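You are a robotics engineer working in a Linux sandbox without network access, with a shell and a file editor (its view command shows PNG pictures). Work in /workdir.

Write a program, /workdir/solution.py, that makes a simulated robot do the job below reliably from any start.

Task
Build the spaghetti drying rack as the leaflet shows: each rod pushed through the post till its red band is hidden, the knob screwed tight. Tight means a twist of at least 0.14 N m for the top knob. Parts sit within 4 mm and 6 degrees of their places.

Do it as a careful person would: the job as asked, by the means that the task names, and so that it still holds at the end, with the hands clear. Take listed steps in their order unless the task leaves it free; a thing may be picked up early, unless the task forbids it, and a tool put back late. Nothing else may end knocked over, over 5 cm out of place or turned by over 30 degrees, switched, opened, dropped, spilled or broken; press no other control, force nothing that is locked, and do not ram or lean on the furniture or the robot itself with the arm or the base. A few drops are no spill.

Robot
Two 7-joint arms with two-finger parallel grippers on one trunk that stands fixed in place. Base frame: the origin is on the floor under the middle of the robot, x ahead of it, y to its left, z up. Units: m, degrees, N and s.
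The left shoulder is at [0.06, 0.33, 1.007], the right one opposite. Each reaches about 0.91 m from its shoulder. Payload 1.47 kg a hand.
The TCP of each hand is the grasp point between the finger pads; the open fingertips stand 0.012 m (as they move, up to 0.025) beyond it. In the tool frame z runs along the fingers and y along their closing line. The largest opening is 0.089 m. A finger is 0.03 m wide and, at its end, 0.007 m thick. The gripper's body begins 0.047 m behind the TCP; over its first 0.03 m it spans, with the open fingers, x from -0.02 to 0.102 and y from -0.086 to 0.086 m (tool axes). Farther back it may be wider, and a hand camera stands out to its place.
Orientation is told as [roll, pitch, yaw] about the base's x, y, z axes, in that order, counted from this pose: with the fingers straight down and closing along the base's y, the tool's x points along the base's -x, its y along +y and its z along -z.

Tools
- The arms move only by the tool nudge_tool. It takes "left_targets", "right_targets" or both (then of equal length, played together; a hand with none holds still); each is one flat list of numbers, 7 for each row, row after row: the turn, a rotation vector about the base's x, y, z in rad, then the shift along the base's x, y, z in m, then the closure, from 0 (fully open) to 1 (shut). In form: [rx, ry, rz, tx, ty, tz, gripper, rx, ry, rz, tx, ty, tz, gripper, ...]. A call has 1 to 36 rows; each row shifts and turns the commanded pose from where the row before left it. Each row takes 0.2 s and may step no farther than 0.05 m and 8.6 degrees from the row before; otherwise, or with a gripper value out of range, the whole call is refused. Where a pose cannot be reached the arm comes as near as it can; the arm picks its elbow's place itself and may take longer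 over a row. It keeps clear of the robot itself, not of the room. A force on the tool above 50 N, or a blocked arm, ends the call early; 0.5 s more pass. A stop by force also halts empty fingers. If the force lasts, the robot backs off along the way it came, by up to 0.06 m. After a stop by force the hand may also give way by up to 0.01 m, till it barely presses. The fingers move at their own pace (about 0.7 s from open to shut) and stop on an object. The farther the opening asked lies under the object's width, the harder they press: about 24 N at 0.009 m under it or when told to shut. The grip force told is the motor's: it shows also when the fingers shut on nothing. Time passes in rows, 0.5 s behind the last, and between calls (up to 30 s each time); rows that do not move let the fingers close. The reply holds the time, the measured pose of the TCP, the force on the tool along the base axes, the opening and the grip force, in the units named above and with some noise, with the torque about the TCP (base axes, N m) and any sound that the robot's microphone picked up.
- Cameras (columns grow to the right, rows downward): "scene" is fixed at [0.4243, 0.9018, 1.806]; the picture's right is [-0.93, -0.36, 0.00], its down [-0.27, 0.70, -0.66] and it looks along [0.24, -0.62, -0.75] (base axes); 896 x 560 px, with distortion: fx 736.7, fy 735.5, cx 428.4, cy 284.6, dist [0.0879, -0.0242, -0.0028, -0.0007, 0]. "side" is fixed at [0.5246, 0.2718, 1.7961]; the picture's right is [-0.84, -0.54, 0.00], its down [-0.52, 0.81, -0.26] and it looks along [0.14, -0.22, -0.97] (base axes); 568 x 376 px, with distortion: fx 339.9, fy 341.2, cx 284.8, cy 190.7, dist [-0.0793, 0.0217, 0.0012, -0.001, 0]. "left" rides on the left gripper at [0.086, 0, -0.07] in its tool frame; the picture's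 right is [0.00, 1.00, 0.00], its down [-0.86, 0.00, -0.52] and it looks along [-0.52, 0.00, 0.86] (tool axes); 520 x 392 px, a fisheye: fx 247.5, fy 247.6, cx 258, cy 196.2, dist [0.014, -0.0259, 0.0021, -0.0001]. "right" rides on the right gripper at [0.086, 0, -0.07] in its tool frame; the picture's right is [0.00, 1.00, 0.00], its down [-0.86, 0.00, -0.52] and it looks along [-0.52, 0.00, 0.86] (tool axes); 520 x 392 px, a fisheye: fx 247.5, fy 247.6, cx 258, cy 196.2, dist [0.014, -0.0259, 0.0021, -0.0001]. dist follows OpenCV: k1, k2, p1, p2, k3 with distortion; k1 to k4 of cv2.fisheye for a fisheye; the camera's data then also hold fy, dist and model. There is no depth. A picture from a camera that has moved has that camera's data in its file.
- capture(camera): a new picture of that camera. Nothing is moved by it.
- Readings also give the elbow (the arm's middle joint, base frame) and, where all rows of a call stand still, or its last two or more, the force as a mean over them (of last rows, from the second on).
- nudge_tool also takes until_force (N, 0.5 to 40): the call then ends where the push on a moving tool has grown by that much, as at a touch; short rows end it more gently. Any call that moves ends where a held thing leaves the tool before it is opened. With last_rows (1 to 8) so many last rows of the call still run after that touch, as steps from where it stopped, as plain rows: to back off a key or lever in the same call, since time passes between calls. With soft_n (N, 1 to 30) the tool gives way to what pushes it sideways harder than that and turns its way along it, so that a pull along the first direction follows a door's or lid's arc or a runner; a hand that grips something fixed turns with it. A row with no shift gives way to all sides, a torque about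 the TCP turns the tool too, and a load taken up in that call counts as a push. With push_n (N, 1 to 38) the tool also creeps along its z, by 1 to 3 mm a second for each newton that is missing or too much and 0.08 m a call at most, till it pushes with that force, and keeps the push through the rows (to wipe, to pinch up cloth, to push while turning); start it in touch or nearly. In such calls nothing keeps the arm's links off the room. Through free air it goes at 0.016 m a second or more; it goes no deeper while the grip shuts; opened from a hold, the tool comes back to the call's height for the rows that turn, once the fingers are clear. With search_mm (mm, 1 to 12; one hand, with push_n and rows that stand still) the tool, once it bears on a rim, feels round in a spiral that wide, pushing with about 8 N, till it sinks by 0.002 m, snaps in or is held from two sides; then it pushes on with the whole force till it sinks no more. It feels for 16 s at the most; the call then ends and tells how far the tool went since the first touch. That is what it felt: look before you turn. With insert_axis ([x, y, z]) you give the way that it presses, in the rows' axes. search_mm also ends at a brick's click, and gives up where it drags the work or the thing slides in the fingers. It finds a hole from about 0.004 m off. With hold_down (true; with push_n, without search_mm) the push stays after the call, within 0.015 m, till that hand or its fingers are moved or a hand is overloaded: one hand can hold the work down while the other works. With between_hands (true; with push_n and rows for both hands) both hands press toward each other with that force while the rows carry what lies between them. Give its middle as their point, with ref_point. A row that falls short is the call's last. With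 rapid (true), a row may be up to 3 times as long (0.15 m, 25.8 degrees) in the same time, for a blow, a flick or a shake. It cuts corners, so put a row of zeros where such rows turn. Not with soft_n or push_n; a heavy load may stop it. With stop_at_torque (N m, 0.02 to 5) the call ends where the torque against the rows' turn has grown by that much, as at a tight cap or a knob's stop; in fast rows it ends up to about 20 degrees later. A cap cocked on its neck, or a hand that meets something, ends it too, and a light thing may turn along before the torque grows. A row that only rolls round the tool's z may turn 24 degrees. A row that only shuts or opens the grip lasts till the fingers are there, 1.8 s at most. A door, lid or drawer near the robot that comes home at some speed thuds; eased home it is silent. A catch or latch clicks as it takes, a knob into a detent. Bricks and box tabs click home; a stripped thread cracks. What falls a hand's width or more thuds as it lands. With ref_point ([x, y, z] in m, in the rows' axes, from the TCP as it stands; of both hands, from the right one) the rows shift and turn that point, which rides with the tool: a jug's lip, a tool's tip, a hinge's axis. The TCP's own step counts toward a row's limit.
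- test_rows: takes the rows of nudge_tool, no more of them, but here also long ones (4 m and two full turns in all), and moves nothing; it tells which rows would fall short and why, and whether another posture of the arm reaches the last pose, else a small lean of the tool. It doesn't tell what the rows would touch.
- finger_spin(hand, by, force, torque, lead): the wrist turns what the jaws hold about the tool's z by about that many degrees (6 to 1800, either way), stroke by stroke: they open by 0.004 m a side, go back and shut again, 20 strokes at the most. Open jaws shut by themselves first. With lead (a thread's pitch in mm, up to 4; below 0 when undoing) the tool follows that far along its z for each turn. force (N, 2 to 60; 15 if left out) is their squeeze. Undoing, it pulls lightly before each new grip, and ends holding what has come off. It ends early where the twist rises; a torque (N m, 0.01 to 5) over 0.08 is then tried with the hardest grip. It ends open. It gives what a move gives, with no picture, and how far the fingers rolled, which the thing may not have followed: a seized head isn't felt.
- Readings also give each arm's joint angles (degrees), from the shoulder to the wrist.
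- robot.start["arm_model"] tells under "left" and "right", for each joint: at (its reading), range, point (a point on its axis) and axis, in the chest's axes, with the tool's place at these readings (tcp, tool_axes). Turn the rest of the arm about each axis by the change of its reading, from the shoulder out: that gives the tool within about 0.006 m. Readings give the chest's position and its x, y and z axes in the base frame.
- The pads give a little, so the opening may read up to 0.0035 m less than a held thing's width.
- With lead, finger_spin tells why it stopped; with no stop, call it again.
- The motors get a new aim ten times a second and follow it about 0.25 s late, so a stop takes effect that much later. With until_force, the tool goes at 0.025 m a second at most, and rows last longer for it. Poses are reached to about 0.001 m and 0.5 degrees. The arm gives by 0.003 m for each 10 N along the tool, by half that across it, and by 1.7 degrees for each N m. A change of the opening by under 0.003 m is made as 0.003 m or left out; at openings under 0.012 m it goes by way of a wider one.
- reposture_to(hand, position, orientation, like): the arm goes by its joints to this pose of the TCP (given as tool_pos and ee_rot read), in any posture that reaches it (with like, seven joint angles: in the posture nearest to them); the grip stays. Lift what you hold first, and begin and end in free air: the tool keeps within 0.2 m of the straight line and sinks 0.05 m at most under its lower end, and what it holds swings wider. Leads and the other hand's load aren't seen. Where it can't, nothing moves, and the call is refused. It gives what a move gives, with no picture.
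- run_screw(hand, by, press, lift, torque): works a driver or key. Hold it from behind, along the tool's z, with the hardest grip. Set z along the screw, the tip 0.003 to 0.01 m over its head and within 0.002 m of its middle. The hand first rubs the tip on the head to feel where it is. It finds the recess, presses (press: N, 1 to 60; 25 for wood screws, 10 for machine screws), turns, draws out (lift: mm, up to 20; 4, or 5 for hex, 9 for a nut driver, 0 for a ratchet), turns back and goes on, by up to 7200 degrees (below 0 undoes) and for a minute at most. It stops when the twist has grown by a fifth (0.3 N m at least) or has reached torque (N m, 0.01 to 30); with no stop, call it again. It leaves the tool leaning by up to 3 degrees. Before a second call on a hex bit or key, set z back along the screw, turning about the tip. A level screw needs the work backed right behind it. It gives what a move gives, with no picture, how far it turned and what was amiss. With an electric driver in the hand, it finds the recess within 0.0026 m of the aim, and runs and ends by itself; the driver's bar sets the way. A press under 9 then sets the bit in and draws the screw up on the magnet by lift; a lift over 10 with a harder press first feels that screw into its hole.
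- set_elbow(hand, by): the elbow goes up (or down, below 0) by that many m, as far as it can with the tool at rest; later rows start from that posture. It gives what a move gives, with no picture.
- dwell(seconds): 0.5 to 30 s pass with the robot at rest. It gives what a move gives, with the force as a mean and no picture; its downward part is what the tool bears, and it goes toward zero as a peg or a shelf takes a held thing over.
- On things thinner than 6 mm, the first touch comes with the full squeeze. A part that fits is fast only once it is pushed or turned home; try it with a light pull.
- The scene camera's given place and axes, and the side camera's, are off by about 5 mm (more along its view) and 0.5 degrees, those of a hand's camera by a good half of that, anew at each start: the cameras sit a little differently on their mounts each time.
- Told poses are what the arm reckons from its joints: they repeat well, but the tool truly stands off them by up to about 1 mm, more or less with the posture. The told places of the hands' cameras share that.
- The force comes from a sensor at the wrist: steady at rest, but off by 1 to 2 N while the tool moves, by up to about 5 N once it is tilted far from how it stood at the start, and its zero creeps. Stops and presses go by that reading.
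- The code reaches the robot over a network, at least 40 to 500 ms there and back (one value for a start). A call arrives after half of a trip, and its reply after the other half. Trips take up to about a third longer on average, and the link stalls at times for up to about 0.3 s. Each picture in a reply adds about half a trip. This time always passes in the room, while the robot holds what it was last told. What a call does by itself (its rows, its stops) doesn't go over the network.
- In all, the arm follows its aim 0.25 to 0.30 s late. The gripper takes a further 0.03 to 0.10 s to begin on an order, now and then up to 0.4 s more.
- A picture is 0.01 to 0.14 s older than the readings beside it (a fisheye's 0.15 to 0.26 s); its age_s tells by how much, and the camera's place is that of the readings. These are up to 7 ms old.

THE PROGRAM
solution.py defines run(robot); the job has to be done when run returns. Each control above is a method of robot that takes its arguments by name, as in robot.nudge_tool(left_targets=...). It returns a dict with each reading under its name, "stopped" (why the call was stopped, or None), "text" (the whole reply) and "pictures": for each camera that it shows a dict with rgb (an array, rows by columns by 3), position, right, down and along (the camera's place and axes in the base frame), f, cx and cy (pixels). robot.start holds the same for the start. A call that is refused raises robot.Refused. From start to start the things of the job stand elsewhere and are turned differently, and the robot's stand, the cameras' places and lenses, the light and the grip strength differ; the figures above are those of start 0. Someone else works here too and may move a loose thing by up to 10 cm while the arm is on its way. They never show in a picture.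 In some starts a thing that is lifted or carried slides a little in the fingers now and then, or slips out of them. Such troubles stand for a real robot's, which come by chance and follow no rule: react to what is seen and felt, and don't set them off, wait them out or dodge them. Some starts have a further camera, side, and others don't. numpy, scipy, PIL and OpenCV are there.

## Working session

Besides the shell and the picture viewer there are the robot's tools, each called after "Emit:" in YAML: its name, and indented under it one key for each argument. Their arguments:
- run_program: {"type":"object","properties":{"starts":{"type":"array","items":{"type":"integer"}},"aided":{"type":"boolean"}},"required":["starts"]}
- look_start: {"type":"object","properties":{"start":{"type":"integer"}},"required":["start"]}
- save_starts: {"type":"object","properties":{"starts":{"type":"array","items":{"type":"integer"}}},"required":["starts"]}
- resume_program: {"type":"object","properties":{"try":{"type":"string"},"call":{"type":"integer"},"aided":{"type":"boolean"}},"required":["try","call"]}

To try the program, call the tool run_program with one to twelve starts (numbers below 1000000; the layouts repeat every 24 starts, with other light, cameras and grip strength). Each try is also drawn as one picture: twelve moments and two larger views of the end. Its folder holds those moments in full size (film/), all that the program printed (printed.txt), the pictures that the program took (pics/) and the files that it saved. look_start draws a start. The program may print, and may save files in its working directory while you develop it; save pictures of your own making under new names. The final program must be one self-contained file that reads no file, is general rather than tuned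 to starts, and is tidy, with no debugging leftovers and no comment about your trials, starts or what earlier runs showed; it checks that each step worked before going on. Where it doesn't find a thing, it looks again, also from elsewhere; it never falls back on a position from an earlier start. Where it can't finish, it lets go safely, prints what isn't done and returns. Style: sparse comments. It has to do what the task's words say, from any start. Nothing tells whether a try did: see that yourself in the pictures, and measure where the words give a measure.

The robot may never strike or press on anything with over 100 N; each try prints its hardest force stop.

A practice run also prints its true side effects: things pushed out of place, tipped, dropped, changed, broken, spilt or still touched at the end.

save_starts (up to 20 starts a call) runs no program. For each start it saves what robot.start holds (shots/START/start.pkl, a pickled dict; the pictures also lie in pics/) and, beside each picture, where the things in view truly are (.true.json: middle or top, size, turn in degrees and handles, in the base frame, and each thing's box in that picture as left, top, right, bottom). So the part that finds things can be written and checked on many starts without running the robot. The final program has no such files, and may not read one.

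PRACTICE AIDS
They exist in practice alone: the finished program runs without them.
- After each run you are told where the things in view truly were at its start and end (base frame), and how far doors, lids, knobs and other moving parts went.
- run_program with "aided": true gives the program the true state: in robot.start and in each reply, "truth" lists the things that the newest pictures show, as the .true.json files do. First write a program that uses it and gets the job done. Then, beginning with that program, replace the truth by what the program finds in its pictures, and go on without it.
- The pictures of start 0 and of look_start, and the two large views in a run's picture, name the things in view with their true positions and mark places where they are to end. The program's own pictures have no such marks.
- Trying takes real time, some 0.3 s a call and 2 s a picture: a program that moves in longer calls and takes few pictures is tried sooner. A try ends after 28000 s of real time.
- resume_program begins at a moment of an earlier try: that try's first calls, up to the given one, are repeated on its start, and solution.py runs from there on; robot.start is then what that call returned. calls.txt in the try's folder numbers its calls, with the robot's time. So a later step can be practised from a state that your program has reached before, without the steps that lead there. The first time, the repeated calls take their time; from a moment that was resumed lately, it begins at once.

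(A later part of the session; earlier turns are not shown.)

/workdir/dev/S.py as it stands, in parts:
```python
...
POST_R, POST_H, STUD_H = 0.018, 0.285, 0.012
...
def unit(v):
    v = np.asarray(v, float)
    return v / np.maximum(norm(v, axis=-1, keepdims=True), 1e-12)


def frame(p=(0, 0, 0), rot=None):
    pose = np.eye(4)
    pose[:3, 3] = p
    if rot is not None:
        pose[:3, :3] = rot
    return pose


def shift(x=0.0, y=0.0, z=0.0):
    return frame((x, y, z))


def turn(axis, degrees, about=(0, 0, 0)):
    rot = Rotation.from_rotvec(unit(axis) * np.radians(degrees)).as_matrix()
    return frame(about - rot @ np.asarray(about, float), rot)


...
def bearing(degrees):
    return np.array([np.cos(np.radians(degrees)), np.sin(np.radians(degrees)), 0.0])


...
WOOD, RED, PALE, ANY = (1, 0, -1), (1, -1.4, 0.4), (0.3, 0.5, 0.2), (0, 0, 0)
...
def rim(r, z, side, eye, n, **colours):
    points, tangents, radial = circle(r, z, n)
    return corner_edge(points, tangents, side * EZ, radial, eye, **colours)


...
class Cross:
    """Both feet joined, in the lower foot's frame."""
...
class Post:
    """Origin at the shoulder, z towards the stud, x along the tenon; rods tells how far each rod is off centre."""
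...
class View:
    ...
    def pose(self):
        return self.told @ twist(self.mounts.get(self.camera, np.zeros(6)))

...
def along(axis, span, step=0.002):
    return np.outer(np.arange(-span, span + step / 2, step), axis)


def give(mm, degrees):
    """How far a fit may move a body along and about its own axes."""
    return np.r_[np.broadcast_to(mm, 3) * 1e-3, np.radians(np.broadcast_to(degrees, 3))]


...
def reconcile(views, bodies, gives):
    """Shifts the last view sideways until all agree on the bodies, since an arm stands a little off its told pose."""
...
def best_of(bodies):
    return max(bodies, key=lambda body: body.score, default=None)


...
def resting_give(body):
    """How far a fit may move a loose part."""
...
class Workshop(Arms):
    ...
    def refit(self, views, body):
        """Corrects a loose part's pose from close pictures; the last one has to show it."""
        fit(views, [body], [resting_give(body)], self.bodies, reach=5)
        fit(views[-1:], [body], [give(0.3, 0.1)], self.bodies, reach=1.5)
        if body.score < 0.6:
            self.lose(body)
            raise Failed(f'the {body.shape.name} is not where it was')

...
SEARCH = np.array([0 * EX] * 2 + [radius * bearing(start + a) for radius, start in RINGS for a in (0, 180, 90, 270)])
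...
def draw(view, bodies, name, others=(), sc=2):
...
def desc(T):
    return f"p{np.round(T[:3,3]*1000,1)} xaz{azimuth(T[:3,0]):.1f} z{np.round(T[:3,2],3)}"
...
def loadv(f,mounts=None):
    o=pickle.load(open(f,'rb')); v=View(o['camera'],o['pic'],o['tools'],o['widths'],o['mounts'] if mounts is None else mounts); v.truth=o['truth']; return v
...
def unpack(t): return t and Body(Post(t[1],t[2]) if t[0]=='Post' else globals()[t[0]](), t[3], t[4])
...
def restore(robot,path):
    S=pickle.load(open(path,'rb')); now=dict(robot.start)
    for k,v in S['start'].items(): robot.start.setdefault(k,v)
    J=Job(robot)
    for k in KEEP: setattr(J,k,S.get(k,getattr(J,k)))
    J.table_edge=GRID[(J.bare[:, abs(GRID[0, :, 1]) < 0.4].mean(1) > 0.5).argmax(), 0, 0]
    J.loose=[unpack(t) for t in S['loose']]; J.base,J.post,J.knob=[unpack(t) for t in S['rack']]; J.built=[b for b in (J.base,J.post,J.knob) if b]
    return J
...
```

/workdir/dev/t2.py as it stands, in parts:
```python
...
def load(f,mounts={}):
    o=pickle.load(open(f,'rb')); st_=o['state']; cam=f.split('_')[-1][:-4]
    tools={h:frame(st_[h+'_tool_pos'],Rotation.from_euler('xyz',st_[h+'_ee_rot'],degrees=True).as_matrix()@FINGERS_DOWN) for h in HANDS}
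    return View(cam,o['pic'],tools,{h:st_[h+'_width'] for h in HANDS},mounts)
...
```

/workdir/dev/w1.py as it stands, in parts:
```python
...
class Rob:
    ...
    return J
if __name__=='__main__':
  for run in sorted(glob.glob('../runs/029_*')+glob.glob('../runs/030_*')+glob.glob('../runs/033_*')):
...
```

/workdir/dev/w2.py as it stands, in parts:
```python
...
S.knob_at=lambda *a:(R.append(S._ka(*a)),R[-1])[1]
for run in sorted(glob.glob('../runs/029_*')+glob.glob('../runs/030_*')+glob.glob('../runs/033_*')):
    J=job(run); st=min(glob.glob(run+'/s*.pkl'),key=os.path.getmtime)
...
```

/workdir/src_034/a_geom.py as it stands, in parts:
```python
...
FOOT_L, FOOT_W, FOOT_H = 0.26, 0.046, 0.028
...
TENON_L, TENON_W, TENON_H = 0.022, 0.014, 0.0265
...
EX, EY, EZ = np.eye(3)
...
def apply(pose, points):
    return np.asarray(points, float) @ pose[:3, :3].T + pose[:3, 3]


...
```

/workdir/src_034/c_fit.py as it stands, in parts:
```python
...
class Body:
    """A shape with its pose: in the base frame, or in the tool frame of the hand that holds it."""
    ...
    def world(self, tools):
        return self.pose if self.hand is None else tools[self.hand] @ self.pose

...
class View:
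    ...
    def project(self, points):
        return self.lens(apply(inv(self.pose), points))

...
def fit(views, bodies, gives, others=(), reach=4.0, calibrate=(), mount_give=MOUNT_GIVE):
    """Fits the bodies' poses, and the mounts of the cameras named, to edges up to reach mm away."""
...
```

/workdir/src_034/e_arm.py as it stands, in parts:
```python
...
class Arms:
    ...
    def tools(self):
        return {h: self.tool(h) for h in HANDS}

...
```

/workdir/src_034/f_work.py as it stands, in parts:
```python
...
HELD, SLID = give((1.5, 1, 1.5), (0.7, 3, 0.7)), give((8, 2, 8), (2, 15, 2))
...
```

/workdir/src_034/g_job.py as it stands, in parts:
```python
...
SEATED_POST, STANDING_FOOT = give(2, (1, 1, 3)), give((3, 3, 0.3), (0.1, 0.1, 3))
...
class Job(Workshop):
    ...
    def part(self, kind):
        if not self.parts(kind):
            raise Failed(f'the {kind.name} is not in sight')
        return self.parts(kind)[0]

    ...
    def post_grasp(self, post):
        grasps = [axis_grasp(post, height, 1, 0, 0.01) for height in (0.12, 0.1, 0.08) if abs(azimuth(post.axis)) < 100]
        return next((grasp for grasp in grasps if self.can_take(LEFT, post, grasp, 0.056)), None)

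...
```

```bash
cd /workdir; cat src/c_fit.py
```

```text
# ---------------------------------------------------------------- pictures and model fitting

class Body:
    """A shape with its pose: in the base frame, or in the tool frame of the hand that holds it."""

    def __init__(self, shape, pose, hand=None):
        self.shape, self.pose, self.hand = shape, pose, hand
        self.score = 0.0

    def world(self, tools):
        return self.pose if self.hand is None else tools[self.hand] @ self.pose

    def solids(self, tools):
        return placed(self.world(tools), self.shape.solids)

    def pivot(self):
        """The frame, on the body, in which fits move it: its own, or the pads' if it is held."""
        return np.eye(4) if self.hand is None else inv(self.pose) @ shift(z=0.018)

    @property
    def at(self):
        return self.pose[:3, 3]

    @property
    def middle(self):
        return apply(self.pose, (0, 0, self.shape.middle))

    @property
    def axis(self):
        return self.pose[:3, :3] @ self.shape.axis


def solids_of(bodies, tools):
    return [solid for body in bodies for solid in body.solids(tools)]


class View:
    def __init__(self, camera, picture, tools, widths, mounts):
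        self.camera, self.tools, self.widths, self.mounts = camera, tools, widths, mounts
        self.rgb = np.ascontiguousarray(picture['rgb'][..., :3])
        self.focal = np.array([picture['f'], picture.get('fy', picture['f'])])
        self.centre = np.array([picture['cx'], picture['cy']])
        self.dist = np.r_[picture.get('dist', []), np.zeros(5)]
        self.fisheye = picture.get('model') == 'fisheye'
        axes = np.array([picture['right'], picture['down'], picture['along']]).T
        self.told = frame(picture['position'], Rotation.from_matrix(axes).as_matrix())
        self.solids = [(at, half + 0.002) for h in tools
                       for at, half in placed(tools[h], gripper_solids(widths[h]) + [HAND_CAMERA] * (h != camera))]
        self.image = self.rgb.astype(np.float32) * np.float32(170 / max(np.percentile(self.rgb[..., 0], 92), 60))

    @property
    def pose(self):
        return self.told @ twist(self.mounts.get(self.camera, np.zeros(6)))

    def lens(self, points):
        x, y, z = np.moveaxis(points, -1, 0)
        k = self.dist
        if self.fisheye:
            r = np.maximum(np.hypot(x, y), 1e-9)
            t = np.arctan2(r, z)
            t2 = np.minimum(t * t, 2.0)
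            s = t * (1 + t2 * (k[0] + t2 * (k[1] + t2 * (k[2] + t2 * k[3])))) / r
            u, v = x * s, y * s
        else:
            x, y = x / np.maximum(z, 1e-3), y / np.maximum(z, 1e-3)
            r2 = np.minimum(x * x + y * y, 2.0)
            s = 1 + r2 * (k[0] + r2 * (k[1] + r2 * k[4]))
            u = x * s + 2 * k[2] * x * y + k[3] * (r2 + 2 * x * x)
            v = y * s + k[2] * (r2 + 2 * y * y) + 2 * k[3] * x * y
        return np.stack([u, v], -1) * self.focal + self.centre

    def project(self, points):
        return self.lens(apply(inv(self.pose), points))

    def inside(self, px, margin=4):
        size = np.array(self.rgb.shape[1::-1])
        ok = ((px > margin) & (px < size - 1 - margin)).all(-1)
        return ok & (norm(px - self.centre, axis=-1) < 0.49 * size[0] - margin) if self.fisheye else ok

    def sample(self, px):
        px = px.astype(np.float32)
        return cv2.remap(self.image, px[..., 0], px[..., 1], cv2.INTER_CUBIC, borderMode=cv2.BORDER_REPLICATE)

    def edge_offsets(self, px, normal, colour, reach):
        """Offset along each normal to the best edge of the expected kind, and that edge's strength."""
        span = np.ceil(reach.max()) + 2
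        s = np.arange(-span, span + 0.01, 0.5)
        line = px[:, None] + s[:, None] * normal[:, None]
        along = normal[:, None, ::-1] * (-1, 1)
        profile = sum(self.sample(line + o * along) for o in (-1, 0, 1)) / 3
        slope, s = profile[:, 3:] - profile[:, :-3], (s[3:] + s[:-3]) / 2
        size = norm(slope, axis=2)
        falls = (slope * colour[:, None]).sum(2) <= -0.04 * size * norm(colour, axis=1)[:, None]
        peaks = (size[:, 1:-1] >= size[:, 2:]) & (size[:, 1:-1] >= size[:, :-2]) & falls[:, 1:-1]
        far = abs(s[1:-1]) / reach[:, None]
        merit = np.sqrt(size[:, 1:-1]) * peaks * np.exp(-0.5 * far ** 2) * (far < 1.4)
        rows, best = np.arange(len(px)), merit.argmax(1) + 1
        a, b, c = size[rows, best - 1], size[rows, best], size[rows, best + 1]
        offset = s[best] + np.clip(0.25 * (a - c) / np.minimum(a - 2 * b + c, -1e-6), -0.25, 0.25)
        return offset, b * (merit.max(1) > 0)


def trace(view, body, scene):
    """The body's visible edges: points in the camera's frame, colours, normals in the picture, slopes, worths."""
    world, camera = body.world(view.tools), view.pose
    local, eye = inv(camera) @ world, camera[:3, 3]
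    edges = body.shape.edges(inv(local)[:3, 3])
    edges = edges[view.inside(view.lens(apply(local, edges[:, :3])))]
    points = apply(world, edges[:, :3])
    alike = first_hit(points, eye, solids_of([b for b in scene if b.shape.colour == body.shape.colour], view.tools))
    unlike = view.solids + solids_of([b for b in scene if b.shape.colour != body.shape.colour], view.tools)
    visible = (alike > 0.995) & ~hidden(points, eye, unlike)
    edges = edges[visible]
    faint = np.isfinite(alike[visible]) & (edges[:, 9:] == body.shape.colour).all(1)
    edges[faint, 9:] = ANY
    seen = moved(edges, local)
    px = view.lens(seen[:, :3])
    slopes = np.stack([(view.lens(seen[:, :3] + 1e-5 * e) - px) / 1e-5 for e in np.eye(3)], -1)
    normal = unit(np.einsum('nij,nj->ni', slopes, seen[:, 3:6]))[:, ::-1] * (-1, 1)
    normal *= np.where(np.einsum('ni,nij,nj->n', normal, slopes, seen[:, 6:9]) < 0, -1, 1)[:, None]
    gradient = np.einsum('ni,nij->nj', normal, slopes)
    return seen[:, :3], edges[:, 9:], normal, gradient, np.where(faint, 0.25, 1.0)


def measure(view, body, scene, reach):
    """For the body's visible edges: pixel errors, search ranges, strengths, worths, and slopes for twists."""
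    points, colour, normal, gradient, worth = trace(view, body, scene)
    if not len(points):
        return *np.zeros((4, 0)), *np.zeros((2, 0, 6))
    ranges = np.clip(np.hypot(reach * 1e-3 * norm(gradient, axis=1), 1.3), 0, 24)
    offset, strength = view.edge_offsets(view.lens(points), normal, colour, ranges)
    pivot = inv(view.pose) @ body.world(view.tools) @ body.pivot()
    own = gradient @ pivot[:3, :3]
    return (offset, ranges, np.clip((strength - 5) / 15, 0, 1), worth,
            np.hstack([own, np.cross(apply(inv(pivot), points), own)]),
            -np.hstack([gradient, np.cross(points, gradient)]))


def contrasts(view, body, shifts, others):
    """For each shift of the body, in its own axes, how clearly the colour falls off at each of its edges."""
    points, colour, normal, *_ = trace(view, body, [body] + [b for b in others if b is not body])
    if not len(points):
        return np.zeros((len(shifts), 1))
    px = view.lens(points + (shifts @ (inv(view.pose) @ body.world(view.tools))[:3, :3].T)[:, None])
    return np.tanh(((view.sample(px - 1.5 * normal) - view.sample(px + 1.5 * normal)) * colour).sum(2) / 40)


def slide(views, body, shifts, others=()):
    """Moves the body by the one of these shifts at which its edges show best."""
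    merit = sum(contrasts(view, body, shifts, others).sum(1) for view in views)
    body.pose = body.pose @ frame(shifts[merit.argmax()])
    return merit.max()


def along(axis, span, step=0.002):
    return np.outer(np.arange(-span, span + step / 2, step), axis)


def give(mm, degrees):
    """How far a fit may move a body along and about its own axes."""
    return np.r_[np.broadcast_to(mm, 3) * 1e-3, np.radians(np.broadcast_to(degrees, 3))]


MOUNT_GIVE, ARM_GIVE = give(3, 0.35), give((2.5, 0.3, 0.3), 0.05)


def fit(views, bodies, gives, others=(), reach=4.0, calibrate=(), mount_give=MOUNT_GIVE):
    """Fits the bodies' poses, and the mounts of the cameras named, to edges up to reach mm away."""
    sigma = np.concatenate(list(gives) + [mount_give] * len(calibrate))
    scene, mounts = list(bodies) + [b for b in others if b not in bodies], views[0].mounts
    state = np.concatenate([np.zeros(6 * len(bodies))] + [mounts[c] for c in calibrate])
    for reach in (reach, 0.7 * reach, 0.45 * reach, min(0.25 * reach, 1.5), 0.6):
        found = []
        for i, body in enumerate(bodies):
            for view in views:
                *numbers, own, camera = measure(view, body, scene, reach)
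                rows = np.zeros((len(own), len(sigma) // 6, 6))
                rows[:, i] = own
                if view.camera in calibrate:
                    rows[:, len(bodies) + calibrate.index(view.camera)] = camera
                found.append((*numbers, np.full(len(own), i), rows.reshape(len(own), len(sigma))))
        error, ranges, strength, worth, owner, slopes = map(np.concatenate, zip(*found))
        change = np.zeros(len(sigma))
        for scale in (1.0, 0.7, 0.5, 0.35, 0.35):
            w = strength * worth / (1 + ((error - slopes @ change) / (scale * ranges)) ** 2) ** 2
            information = slopes.T @ (w[:, None] * slopes) + np.diag(sigma ** -2.0)
            change = np.linalg.solve(information, slopes.T @ (w * error) - state / sigma ** 2)
        state = state + change
        for body, step in zip(bodies, change.reshape(-1, 6)):
            body.pose = body.pose @ body.pivot() @ twist(step) @ inv(body.pivot())
        mounts.update(zip(calibrate, state.reshape(-1, 6)[len(bodies):]))
    good = worth * np.sqrt(strength) * np.exp(-0.5 * ((error - slopes @ change) / (0.6 * ranges)) ** 2)
    for i, body in enumerate(bodies):
        body.score = float(good[owner == i].sum() / max(worth[owner == i].sum(), 20))


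def reconcile(views, bodies, gives):
    """Shifts the last view sideways until all agree on the bodies, since an arm stands a little off its told pose."""
    drift = {views[-1].camera: np.zeros(6)}
    for view in views:
        view.told, view.mounts = view.pose, drift
    copies = [Body(body.shape, body.pose, body.hand) for body in bodies]
    fit(views, copies, gives, reach=5, calibrate=tuple(drift), mount_give=ARM_GIVE)
    return views
```

```bash
cd /workdir/dev; cat > w3.py <<'EOF'
from w1 import *
run='../runs/034_start200'
st=run+'/s260.pkl'; r=Rob(); r.start=dict(pickle.load(open(st,'rb'))['start']); J=restore(r,st)
print({k:np.round(v*[1e3,1e3,1e3,57.3,57.3,57.3],2) for k,v in J.mounts.items()},J.table)
post=J.part(Post); g=J.post_grasp(post); print(desc(post.pose),desc(J.base.pose))
V={n:loadv(f'{run}/v{n:03d}.pkl') for n in range(37,42)}
for n,v in V.items(): print(n,v.camera,desc(v.tools[v.camera]))
held=Body(post.shape,inv(g),LEFT)
fit([V[37]],[held],[SLID],[],reach=5); fit([V[37]],[held],[HELD],[],reach=3); print('held',held.score,desc(held.pose))
ims=[]
for n in (40,41):
    v=V[n]; b=Body(J.base.shape,J.base.pose); p=Body(held.shape,held.pose,LEFT)
    fit([v],[b],[STANDING_FOOT],[p],reach=5); fit([v],[p],[HELD],[b],reach=3)
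    print(n,b.score,desc(b.pose),p.score,desc(p.world(v.tools)),'tip',np.round(apply(inv(b.pose)@p.world(v.tools),(0,0,-TENON_H))*1e3,1))
    im=draw(v,[b,p],None,sc=4); c=np.round(v.project(b.at+FOOT_H*EZ)*4).astype(int); x0=np.clip(c[0]-350,0,2080-700); y0=np.clip(c[1]-350,0,1568-600)
    ims.append(im[y0:y0+600,x0:x0+700])
cv2.imwrite('v/a.png',np.hstack(ims))
EOF
python3 w3.py
```

```text
{'left': array([-0.23, -0.93,  0.16, -0.08, -0.07, -0.13]), 'right': array([ 0.07, -2.01,  0.56, -0.25, -0.28, -0.49]), 'scene': array([-0.14,  3.7 , -2.75, -0.32,  0.18, -0.29])} 0.7388716376830582
p[614.5 370.9 764.7] xaz90.2 z[1.    0.003 0.001] p[614.   85.3 739.1] xaz-134.4 z[ 0. -0.  1.]
37 left p[734.5 369.9 815.4] xaz-0.2 z[ 0.002  0.024 -1.   ]
38 left p[607.7  93.5 951.9] xaz-163.8 z[ 0.703 -0.711  0.005]
39 right p[523.3 -21.9 813.4] xaz49.5 z[ 0.599  0.707 -0.376]
40 left p[611.8  96.4 919.3] xaz-164.2 z[ 0.703 -0.711  0.005]
41 right p[523.4 -21.8 813.4] xaz49.5 z[ 0.599  0.707 -0.376]
held 0.8118960771565318 p[-120.8    1.8   10.2] xaz-90.4 z[ 1.    -0.006  0.002]
40 0.1623990020229896 p[613.5  84.9 739.1] xaz-134.8 z[ 0. -0.  1.] 0.7732153136102208 p[618.9  87.6 798.6] xaz45.7 z[-0.003  0.     1.   ] tip [-5.8  2.  33. ]
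41 0.8267397763242661 p[619.2  88.  739.4] xaz-134.4 z[-0.  0.  1.] 0.5711526531180242 p[619.7  87.1 798.2] xaz45.7 z[-0.005  0.003  1.   ] tip [ 0.2  1.2 32.2]
```

View /workdir/dev/v/a.png

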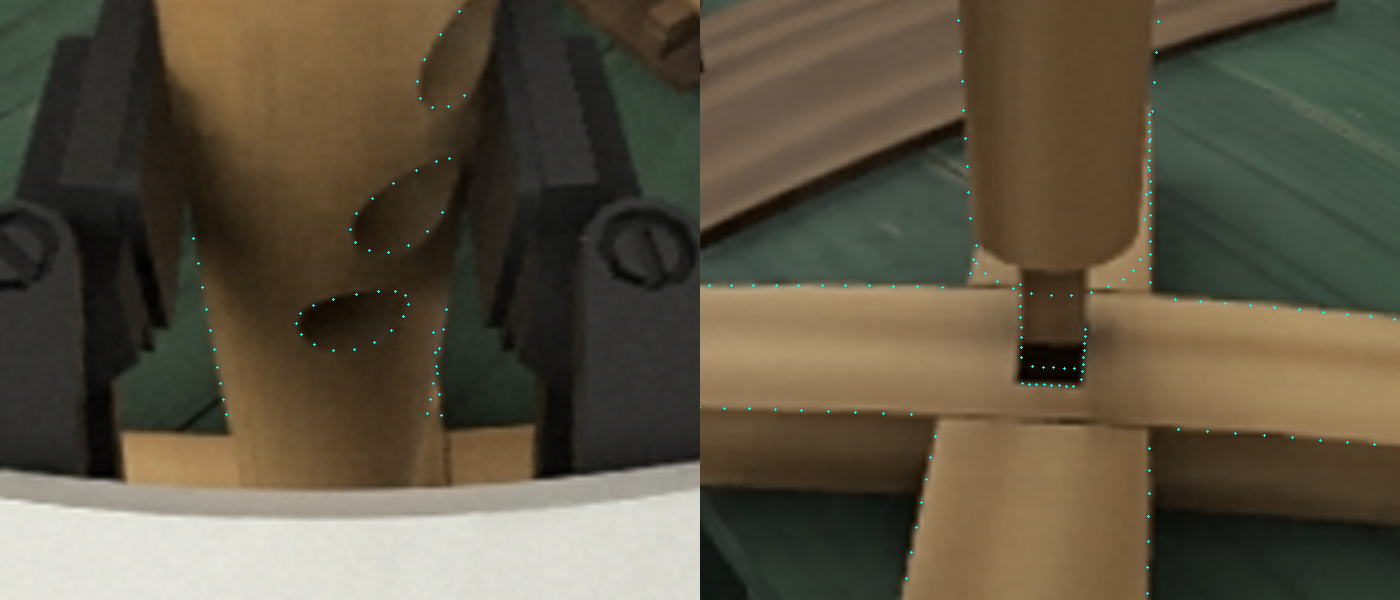

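```bash
cd /workdir; for d in runs/029_* runs/030_* runs/033_* runs/034_*; do echo -n "${d##*start}:$(grep -c 'feel left 3[45] went' $d/log.txt)/$(grep -c 'feel left 22 went' $d/log.txt) "; done; echo; grep -h 'feel left 3[45] went' runs/033_*/log.txt runs/034_start1*/log.txt | awk '{printf "%s ", $5}'; echo; cat src/b_shapes.py | sed -n 1,263p | grep -n "def tip_reach" -A22; grep -n "def hand_at" -A8 src/*.py; ls dev/z*.py; head -40 dev/z7.py
```

```text
120:1/1 121:4/1 122:1/1 123:1/1 124:1/1 125:1/3 126:1/1 127:1/1 128:1/1 129:1/1 130:1/1 131:1/1 132:1/2 133:4/1 134:2/1 135:1/1 136:22/1 137:1/2 138:1/1 139:1/1 140:3/1 141:1/2 142:1/1 143:1/1 144:1/1 145:1/3 146:1/2 147:1/2 148:2/1 149:1/1 150:3/1 151:1/4 152:0/0 153:1/1 154:1/1 163:1/1 156:1/1 159:8/2 160:4/1 161:8/1 162:1/2 164:4/1 168:1/1 169:1/3 174:3/1 175:1/2 176:2/1 200:98/1 
27.7 28.6 28.0 28.1 15.1 29.9 27.8 2.8 3.3 28.6 27.4 28.5 27.2 28.2 27.4 1.5 2.3 2.5 6.4 6.5 6.4 3.6 29.9 7.5 7.9 9.4 31.1 2.0 2.2 2.1 6.8 3.5 2.7 2.8 28.6 28.0 2.4 2.9 3.6 21.3 28.3 28.5 7.5 7.9 30.8 28.4 5.7 28.2 
src/a_geom.py:95:def hand_at(p, heading, tilt=0.0, depth=0.0):
src/a_geom.py-96-    """Tool pose with the camera towards heading, the fingers tilted that way, and p depth beyond the TCP."""
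src/a_geom.py-97-    return upright(p, heading) @ turn(EY, -tilt) @ turn(EX, 180) @ shift(z=-depth)
src/a_geom.py-98-
src/a_geom.py-99-
src/a_geom.py-100-def tip_reach(width):
src/a_geom.py-101-    """How far the fingertips stand beyond the TCP."""
src/a_geom.py-102-    return np.sqrt(0.055 ** 2 - (width / 2 - 0.009) ** 2) - 0.030
src/a_geom.py-103-
dev/z1.py
dev/z10.py
dev/z11.py
dev/z2.py
dev/z3.py
dev/z4.py
dev/z5.py
dev/z6.py
dev/z7.py
dev/z8.py
dev/z9.py
exec(open('z6.py').read().split('R=[]')[0])
ims=[]
for run in ['../runs/030_start137']:
    st,rf,h0,h1,l=case(run); St=pickle.load(open(st,'rb')); base=unpack(St['rack'][0]); post=[unpack(t) for t in St['loose'] if t[0]=='Post'][0]
    ld=lambda n: loadv(f'{run}/v{n:03d}.pkl')
    for _ in range(2): fit([ld(n) for n in rf],[post],[resting_give(post)],[],5)
    v=ld(h0); post.pose=inv(shift(z=-0.04)@v.tools[LEFT])@post.pose; post.hand=LEFT; hold(post,[v],[base])
    for n in (h1-2,h1):
        vs=reconcile([ld(n-1),ld(n)],[base,post],[STANDING_FOOT,HELD]); hold(post,vs,[base]); fit(vs,[base],[STANDING_FOOT],[post],2)
    print(vs[0].mounts)
    ims=[draw(v,[base,post],None,sc=2)[:, 130:930] for v in vs]
cv2.imwrite('v/a.png',np.hstack(ims))
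```

```bash
cd /workdir; grep -n "^class Post" -B1 -A48 src/b_shapes.py; grep -n "^class Cross" -A22 src/b_shapes.py; grep -n "^class Stub" -A16 src/b_shapes.py
```

```text
111-
112:class Post:
113-    """Origin at the shoulder, z towards the stud, x along the tenon; rods tells how far each rod is off centre."""
114-    name, colour, axis, middle = 'post', WOOD, EZ, 0.134
115-    rests, grips = POST_R, (0.031, 0.039)
116-
117-    def __init__(self, rods=(), seated=False):
118-        self.rods, self.filled, self.seated = list(rods), len(rods), seated
119-        self.solids = round_bar(POST_R, 0.001, POST_H - 0.001) + [box((0, 0, POST_H + 0.006), (0.002, 0.002, 0.006))]
120-        if seated:
121-            self.solids += [box(off * EZ, (0.007, 0.006, ROD_L / 2), hole_frame(k)) for k, off in enumerate(rods)]
122-        else:
123-            self.solids.append(box((0, 0, -0.013), (0.01, 0.006, 0.0125)))
124-
125-    def edges(self, eye):
126-        edges = [flanks(POST_R, np.linspace(0.008, POST_H - 0.004, 44), eye), rim(POST_R, POST_H, 1, eye, 28)]
127-        t = np.arange(16) * np.pi / 8
128-        x, y = HOLE_R * np.cos(t), HOLE_R * np.sin(t)
129-        mouth = np.c_[x, y, np.sqrt(POST_R ** 2 - x ** 2)]
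130-        tangents = unit(np.roll(mouth, -1, 0) - np.roll(mouth, 1, 0))
131-        normals = unit(mouth * (1, 0, 1))
132-        for k in range(self.filled, RODS):
133-            pose = hole_frame(k)
134-            if pose[:3, 2] @ eye < 0:
135-                pose = pose @ turn(EY, 180)
136-            facing = (unit(apply(inv(pose), eye) - mouth) * normals).sum(1) > 0.3
137-            edges.append(moved(outline(mouth, tangents, (0, 0, POST_R) - mouth, PALE, facing), pose))
138-        if not self.seated:
139-            edges.append(rim(POST_R, 0, -1, eye, 28))
140-            x, y, z = TENON_L / 2, TENON_W / 2, 0.0005 - TENON_H
141-            for s in (-1, 1):
142-                edges.append(straight_edge((-x, s * (y - 0.0005), z), (x, s * (y - 0.0005), z), -EZ, s * EY, eye, 8))
143-                edges.append(straight_edge((s * (x - 0.0005), -y, z), (s * (x - 0.0005), y, z), -EZ, s * EX, eye, 5))
144-                edges += [straight_edge((s * x, t * y, z), (s * x, t * y, 0), s * EX, t * EY, eye, 8) for t in (-1, 1)]
145-        return np.vstack(edges)
146-
147-
148-class Rod:
149-    """Origin in its middle, z along it."""
150-    name, colour, axis, middle = 'rod', WOOD, EZ, 0.0
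151-    rests, grips = ROD_R, (0.008, 0.014)
152-    solids = round_bar(ROD_R, 0.002 - ROD_L / 2, ROD_L / 2 - 0.002)
153-
154-    def edges(self, eye):
155-        heights = np.linspace(0.02, ROD_L / 2 - 0.004, 18)
156-        edges = [flanks(ROD_R, np.r_[-heights, heights], eye), flanks(ROD_R, np.linspace(-0.01, 0.01, 4), eye, RED)]
157-        for s in (-1, 1):
158-            points, tangents, radial = circle(ROD_R, s * BAND_L / 2, 24)
159-            edges.append(outline(points, tangents, s * EZ, RED, (unit(eye - points) * radial).sum(1) > 0.3))
160-            edges.append(self.end(s, eye))
100:class Cross:
101-    """Both feet joined, in the lower foot's frame."""
102-    name, colour, axis, middle = 'feet', WOOD, EX, FOOT_H / 2
103-    rests, grips = FOOT_H / 2, (0.041, 0.049)
104-    solids = [box((0, 0, 0.014), (0.129, 0.022, 0.013), turn(EZ, a)) for a in (0, 90)]
105-
106-    def edges(self, eye):
107-        across = turn(EZ, 90)
108-        return np.vstack([bar_edges(FOOT_W / 2, eye), moved(bar_edges(FOOT_W / 2, apply(inv(across), eye)), across),
109-                          mortise(MORTISE_L / 2, MORTISE_W / 2, FOOT_H, eye)])
110-
111-
112-class Post:
113-    """Origin at the shoulder, z towards the stud, x along the tenon; rods tells how far each rod is off centre."""
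114-    name, colour, axis, middle = 'post', WOOD, EZ, 0.134
115-    rests, grips = POST_R, (0.031, 0.039)
116-
117-    def __init__(self, rods=(), seated=False):
118-        self.rods, self.filled, self.seated = list(rods), len(rods), seated
119-        self.solids = round_bar(POST_R, 0.001, POST_H - 0.001) + [box((0, 0, POST_H + 0.006), (0.002, 0.002, 0.006))]
120-        if seated:
121-            self.solids += [box(off * EZ, (0.007, 0.006, ROD_L / 2), hole_frame(k)) for k, off in enumerate(rods)]
122-        else:
198:class Stub:
199-    """The end of a round part: origin on its end face, z out of that."""
200-    solids = []
201-
202-    def __init__(self, radius, length, colour):
203-        self.radius, self.length, self.colour = radius, length, colour
204-
205-    def edges(self, eye):
206-        points, tangents, radial = circle(self.radius, 0, 48)
207-        sight = unit(eye - points)
208-        end, side = sight[:, 2], (sight * radial).sum(1)
209-        return np.vstack([flanks(self.radius, np.linspace(-self.length, -0.002, 16), eye, self.colour),
210-                          outline(points, tangents, radial + EZ, self.colour, (end * side < 0) & (abs(side) > 0.3)),
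211-                          outline(points, tangents, radial, ANY, np.minimum(end, side) > 0.17)])
212-
213-
214-def moved(edges, pose):
```

```bash
cd /workdir/dev; cat z6.py; sed -n 60,99p ../src/b_shapes.py
```

```text
from S import *
import S,glob,re,sys
def case(run):
    L=open(run+'/log.txt').read().split('\n'); st=None; holds=[]
    for i,l in enumerate(L):
        m=re.match(r'STEP the post ([\d.]+)',l)
        if m: st=f"{run}/s{float(m[1]):.0f}.pkl"; holds=[]; refit=[]
        m=re.match(r'\s+v(\d+) refit post',l)
        if m and st: refit.append(int(m[1]))
        m=re.match(r'\s+v(\d+) hold post',l)
        if m and st: holds.append(int(m[1]))
        if st and l.startswith('  feel left 3') and len(holds)>=2: return st,refit[-2:],holds[0],holds[1],l
class Fake: pass
def hold(body,views,others):
    f=Fake(); f.bodies=others+[body]; f.width=lambda h:0.03; S._ch(f,body,views)
R=[]
for run in sorted(glob.glob('../runs/029_*')+glob.glob('../runs/030_*')):
    st,rf,h0,h1,l=case(run); St=pickle.load(open(st,'rb')); base0=unpack(St['rack'][0]); post0=[unpack(t) for t in St['loose'] if t[0]=='Post'][0]
    ld=lambda n: loadv(f'{run}/v{n:03d}.pkl')
    for _ in range(2): fit([ld(n) for n in rf],[post0],[resting_give(post0)],[],5)
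    v=ld(h0); post0.pose=inv(shift(z=-0.04)@v.tools[LEFT])@post0.pose; post0.hand=LEFT; hold(post0,[v],[base0])
    txt=''; row=[]
    for mode in (None,give(2.5,0.08),give(2.5,0.35),give(1.5,0.5)):
        base,post=Body(base0.shape,base0.pose),Body(post0.shape,post0.pose,LEFT)
        def pair(n):
            vs=[ld(n-1),ld(n)]
            if mode is not None:
                S.ARM_GIVE=mode; reconcile(vs,[base,post],[STANDING_FOOT,HELD])
            return vs
        vs=pair(h1-2); fit(vs,[base],[STANDING_FOOT],[post],5)
        vs=pair(h1); hold(post,vs,[base]); fit(vs,[base],[STANDING_FOOT],[post],2)
        T={t['name']:np.array(t['centre']) for t in vs[1].truth if 'centre' in t}
        e=(apply(post.world(vs[1].tools),(0,0,post.shape.middle))-T['rack post'])-(base.middle-T['lower foot'])
        tip=apply(post.world(vs[1].tools),(0,0,-TENON_H))-base.at
        txt+=f' {base.score:.2f} {post.score:.2f} e{e[0]*1e3:5.1f}{e[1]*1e3:5.1f} tip{tip[0]*1e3:5.1f}{tip[1]*1e3:5.1f}|'; row+=list(e[:2]*1e3)
    R.append(row); print(run[-3:],l.split()[4],txt,flush=True)
print(np.sqrt((np.array(R)**2).mean(0)))
        for t in (-1, 1):
            edges.append(straight_edge((s * inner, t * y, z), (s * x, t * y, z), EZ, t * EY, eye, 16, crease=PALE))
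            edges.append(straight_edge((s * x, t * y, 0.006), (s * x, t * y, z), s * EX, t * EY, eye, 3))
    return np.vstack(edges)


def box(centre, half, pose=np.eye(4)):
    return pose @ frame(centre), np.asarray(half, float)


def round_bar(r, z0, z1):
    return [box((0, 0, (z0 + z1) / 2), (0.82 * r, 0.5 * r, (z1 - z0) / 2), turn(EZ, a)) for a in (0, 60, 120)]


class LowerFoot:
    """Origin under its middle, x along it."""
    name, colour, axis, middle = 'lower foot', WOOD, EX, FOOT_H / 2
    rests, grips = FOOT_H / 2, (0.041, 0.049)
    solids = [box((s * 0.077, 0, 0.014), (0.052, 0.022, 0.013)) for s in (-1, 1)]

    def edges(self, eye):
        x, y, z = NOTCH_W / 2, FOOT_W / 2, FOOT_H / 2
        edges = [bar_edges(x, eye), mortise(MORTISE_L / 2, MORTISE_W / 2, z, eye)]
        for s in (-1, 1):
            edges.append(straight_edge((s * x, -y, 2 * z), (s * x, y, 2 * z), EZ, -s * EX, eye, 10,
                                       colour=PALE, crease=PALE))
            if eye[1] * s < y:
                edges.append(straight_edge((-x, s * y, z), (x, s * y, z), EZ, s * EY, eye, 8))
        return np.vstack(edges)


class UpperFoot:
    name, colour, axis, middle = 'upper foot', WOOD, EX, FOOT_H / 2
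    rests, grips = FOOT_H / 2, (0.041, 0.049)
    solids = [box((0, 0, 0.014), (0.129, 0.022, 0.013))]

    def edges(self, eye):
        return np.vstack([bar_edges(0.0, eye), mortise(MORTISE_W / 2, MORTISE_L / 2, FOOT_H, eye)])
```

```bash
cd /workdir/dev; cat > w4.py <<'EOF'
from S import *
import S,glob,re,sys
class Fake: pass
def hold(body,views,others):
    f=Fake(); f.bodies=others+[body]; f.width=lambda h:0.03; S._ch(f,body,views)
def cases(run,most=8):
    L=open(run+'/log.txt').read().split('\n'); st=None; out=[]
    for i,l in enumerate(L):
        m=re.match(r'STEP the post ([\d.]+)',l)
        if m:
            if out: break
            st=f"{run}/s{float(m[1]):.0f}.pkl"; holds=[]; refit=[]
        m=re.match(r'\s+v(\d+) refit post',l)
        if m and st: refit.append(int(m[1]))
        m=re.match(r'\s+v(\d+) hold post',l)
        if m and st: holds.append(int(m[1]))
        if st and re.match('  feel left 3[45]',l) and len(holds)>=2: out.append((holds[-1],float(l.split()[4])))
    if not out: return []
    St=pickle.load(open(st,'rb')); base=unpack(St['rack'][0]); post=[unpack(t) for t in St['loose'] if t[0]=='Post'][0]
    ld=lambda n: loadv(f'{run}/v{n:03d}.pkl')
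    for _ in range(2): fit([ld(n) for n in refit[-2:]],[post],[resting_give(post)],[],5)
    v=ld(holds[0]); post.pose=inv(shift(z=-0.04)@v.tools[LEFT])@post.pose; post.hand=LEFT; hold(post,[v],[base])
    pair=lambda n: reconcile([ld(n-1),ld(n)],[base,post],[STANDING_FOOT,HELD]) if run[8:11]>'031' else [ld(n-1),ld(n)]
    fit(pair(out[0][0]-2),[base],[STANDING_FOOT],[post],5); R=[]
    for n,went in out[:most]:
        vs=pair(n); hold(post,vs,[base]); fit(vs,[base],[STANDING_FOOT],[post],2)
        R.append((n,went,base.pose.copy(),post.pose.copy()))
    return R
if __name__=='__main__':
    C={run:cases(run) for run in sorted(glob.glob('../runs/029_*')+glob.glob('../runs/030_*')+glob.glob('../runs/033_*')+glob.glob('../runs/034_*'))}
    pickle.dump(C,open('/tmp/tenon.pkl','wb'))
    ims=[]
    for run in C:
        if C[run] and run[-3:] in '121 133 136 140 150 159 160 161 164 174 176 200'.split():
            n,went,b,p=C[run][0]; v=loadv(f'{run}/v{n:03d}.pkl'); c=np.round(v.project(b[:3,3]+(FOOT_H+.018)*EZ)).astype(int)
            im=cv2.resize(v.rgb[c[1]-40:c[1]+40,c[0]-36:c[0]+36,::-1],None,fx=3.5,fy=3.5,interpolation=cv2.INTER_CUBIC); cv2.putText(im,run[-3:],(4,14),0,.5,(0,255,255)); ims.append(im)
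    cv2.imwrite('v/a.png',np.vstack([np.hstack(ims[:6]),np.hstack(ims[6:12])]))
EOF
python3 w4.py
```

```text
(no output)
```

View /workdir/dev/v/a.png

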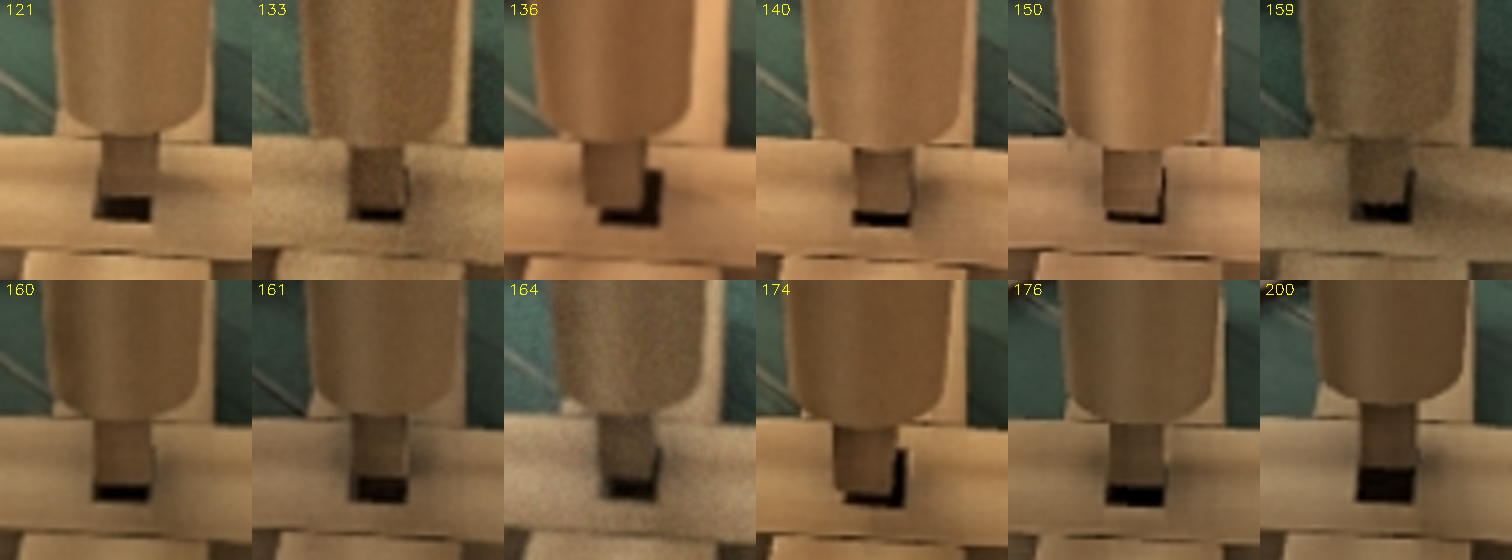

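```bash
cd /workdir; sed -n 1,58p src/b_shapes.py
```

```text
# ---------------------------------------------------------------- part outlines
# An outline holds rows of: point, tangent, direction off the part, and colour weights that fall in that direction.

WOOD, RED, PALE, ANY = (1, 0, -1), (1, -1.4, 0.4), (0.3, 0.5, 0.2), (0, 0, 0)


def outline(points, tangents, outward, colour, keep):
    columns = [np.broadcast_to(np.asarray(c, float), points.shape) for c in (points, tangents, outward, colour)]
    return np.hstack(columns)[keep]


def corner_edge(points, tangents, n1, n2, eye, colour=WOOD, crease=ANY):
    """The visible part of a convex edge between faces with normals n1 and n2."""
    sight = unit(eye - points)
    f1, f2 = (sight * n1).sum(1), (sight * n2).sum(1)
    front, back = np.maximum(f1, f2), np.minimum(f1, f2)
    keep = (front > 0.12) & ((back < 0.01) | (back > 0.17))
    outward = np.where((back < 0.01)[:, None], np.add(n1, n2), n2)
    return outline(points, tangents, outward, np.where((back < 0.01)[:, None], colour, crease), keep)


def straight_edge(a, b, n1, n2, eye, n, **colours):
    a, b = np.asarray(a, float), np.asarray(b, float)
    return corner_edge(np.linspace(a, b, n + 2)[1:-1], unit(b - a), n1, n2, eye, **colours)


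def circle(r, z, n):
    t = np.arange(n) * 2 * np.pi / n
    radial = np.c_[np.cos(t), np.sin(t), 0 * t]
    return radial * r + z * EZ, np.cross(EZ, radial), radial


def rim(r, z, side, eye, n, **colours):
    points, tangents, radial = circle(r, z, n)
    return corner_edge(points, tangents, side * EZ, radial, eye, **colours)


def flanks(r, heights, eye, colour=WOOD):
    half = np.degrees(np.arccos(min(r / max(norm(eye[:2]), 1e-9), 1)))
    sides = [bearing(azimuth(eye) + s * half) for s in (-1, 1)]
    keep = np.full(len(heights), half > 30)
    return np.vstack([outline(r * side + np.outer(heights, EZ), EZ, side, colour, keep) for side in sides])


def mortise(x, y, z, eye):
    dark = dict(colour=PALE, crease=PALE)
    edges = []
    for s in (-1, 1):
        edges.append(straight_edge((s * x, -y, z), (s * x, y, z), EZ, -s * EX, eye, 8, **dark))
        edges.append(straight_edge((-x, s * y, z), (x, s * y, z), EZ, -s * EY, eye, 8, **dark))
    return np.vstack(edges)


def bar_edges(inner, eye):
    x, y, z = FOOT_L / 2, FOOT_W / 2, FOOT_H
    edges = []
    for s in (-1, 1):
```

```bash
cd /workdir/dev; cat > w5.py <<'EOF'
from S import *
import sys
class Tenon(Post):
    """The lower end of the post."""
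    def edges(self, eye):
        edges = np.vstack([super().edges(eye), rim(POST_R, 0, -1, eye, 40)])
        edges[:, 9:] = ANY
        return edges[edges[:, 2] < 0.05]

def tenon_miss(view, post, feet, gap=None):
    eye, pose = view.pose[:3, 3], post.world(view.tools)
    across = unit(np.cross(EZ, pose[:3, 3] - eye))
    ends = [Body(Tenon(), frame(up + aside) @ pose) for up in along(EZ, 0.008) for aside in along(across, 0.003, 0.003)]
    for end in ends:
        fit([view], [end], [give(2, 0.3)], reach=2)
    end, cross = best_of(ends), Body(feet.shape, feet.pose)
    fit([view], [cross], [give(4, 0.3)], [end], reach=5)
    fit([view], [cross], [give(2, 1)], [end], reach=1.5)
    mouth, tip = apply(cross.pose, FOOT_H * EZ), apply(end.pose, -TENON_H * EZ)
    tip = eye + (tip - eye) * (mouth[2] + gap - eye[2]) / (tip[2] - eye[2])
    global LAST; LAST=end,cross
    return (mouth - tip) * (1, 1, 0)
if __name__=='__main__':
  C=pickle.load(open('/tmp/tenon.pkl','rb')); OK=[];BAD=[]; ims=[]
  for run,R in C.items():
    txt=''
    for i,(n,went,b,p) in enumerate(R[:8 if run[8:11]>'031' else 2]):
        v=loadv(f'{run}/v{n:03d}.pkl'); post=Body(Post(),p,LEFT); feet=Body(Cross(),b)
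        ok=went>20; gap=(went+2-26.5*ok-0.3)*1e-3
        if 12<went<25: continue
        m=tenon_miss(v,post,feet,gap); w=post.world(v.tools)
        flip=0 if w[:3,0]@b[:3,0]>0 else 180; seat=b@shift(z=FOOT_H)@turn(EZ,flip)
        moved_=(apply(seat,SEARCH[i])-apply(w,-TENON_H*EZ))*(1,1,0); e=(m-moved_)*1e3; e=np.array([e@bearing(45),e@bearing(135)])
        (OK if ok else BAD).append(e); txt+=f" {'+' if ok else '-'}({e[0]:.1f},{e[1]:.1f})"
        if i==0 and run[-3:] in '121 133 136 140 150 159 160 161 164 174 176 200'.split():
            c=np.round(v.project(b[:3,3]+(FOOT_H+.018)*EZ)*4).astype(int); im=draw(v,list(LAST),None,sc=4)[c[1]-150:c[1]+150,c[0]-125:c[0]+125]; cv2.putText(im,run[-3:],(4,14),0,.5,(0,255,255)); ims.append(im)
    if len(R)>1 or '+' in txt and abs(OK[-1]).max()>1: print(run[-3:],txt,f'{LAST[0].score:.2f} {LAST[1].score:.2f}')
  OK=np.array(OK); print('ok',len(OK),OK.mean(0),OK.std(0))
  cv2.imwrite('v/a.png',np.vstack([np.hstack(ims[:6]),np.hstack(ims[6:12])]))
EOF
python3 w5.py
```

```text
121  -(3.9,0.2) -(3.7,0.5) 0.89 0.95
124  +(-3.4,-0.0) 0.85 0.95
130  +(-1.3,0.1) 0.74 0.94
131  +(-2.6,-0.1) 0.87 0.96
133  -(3.2,0.4) -(4.9,0.6) 0.81 0.95
134  -(7.0,0.9) +(0.4,-1.6) 0.77 0.94
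135  +(-1.2,-0.1) 0.86 0.95
136  -(1.0,-4.5) -(-0.4,-5.0) 0.84 0.96
140  -(1.5,0.2) -(4.5,0.5) 0.86 0.94
141  +(-1.2,-0.1) 0.93 0.93
142  +(1.2,-0.3) 0.85 0.96
144  +(-2.0,-0.3) 0.93 0.95
145  +(1.6,0.1) 0.88 0.94
146  +(-1.1,-0.1) 0.89 0.95
147  +(-1.4,0.2) 0.87 0.93
148  +(0.4,0.2) 0.89 0.96
149  +(-2.8,-0.2) 0.88 0.96
150  -(2.1,-0.0) -(3.4,-0.4) +(0.6,-0.4) 0.91 0.96
151  +(-1.4,-0.1) 0.88 0.93
163  +(2.3,0.1) 0.89 0.96
156  +(-4.7,-0.2) 0.93 0.95
159  -(-3.3,-0.1) -(-3.1,0.1) -(-4.4,-0.1) -(2.6,0.4) -(3.0,-0.9) -(3.1,1.4) -(-2.9,0.1) +(0.9,-0.0) 0.85 0.96
160  -(4.9,0.8) -(4.6,0.5) -(6.0,0.7) +(0.6,-0.0) 0.89 0.95
161  -(-4.2,-0.1) -(-3.3,-0.1) -(-4.3,-0.2) -(3.0,0.6) -(-2.5,-1.5) -(-2.8,1.3) -(-5.0,-0.0) +(-1.0,-0.2) 0.90 0.96
164  -(-4.2,-0.5) -(-2.1,-0.0) -(-3.2,-0.1) 0.85 0.95
169  +(-1.1,0.2) 0.86 0.95
174  -(7.4,0.7) -(6.4,0.5) +(1.3,0.3) 0.86 0.93
176  -(1.8,-0.3) +(-2.1,-0.1) 0.90 0.93
200  -(-5.7,-0.1) -(-5.7,-0.6) -(-5.8,-0.5) -(-2.7,-0.4) -(-5.0,-1.9) -(-4.4,0.4) -(-7.7,-0.8) -(-2.5,-0.3) 0.87 0.96
ok 41 [-0.4773 -0.0549] [1.3641 0.3071]
```

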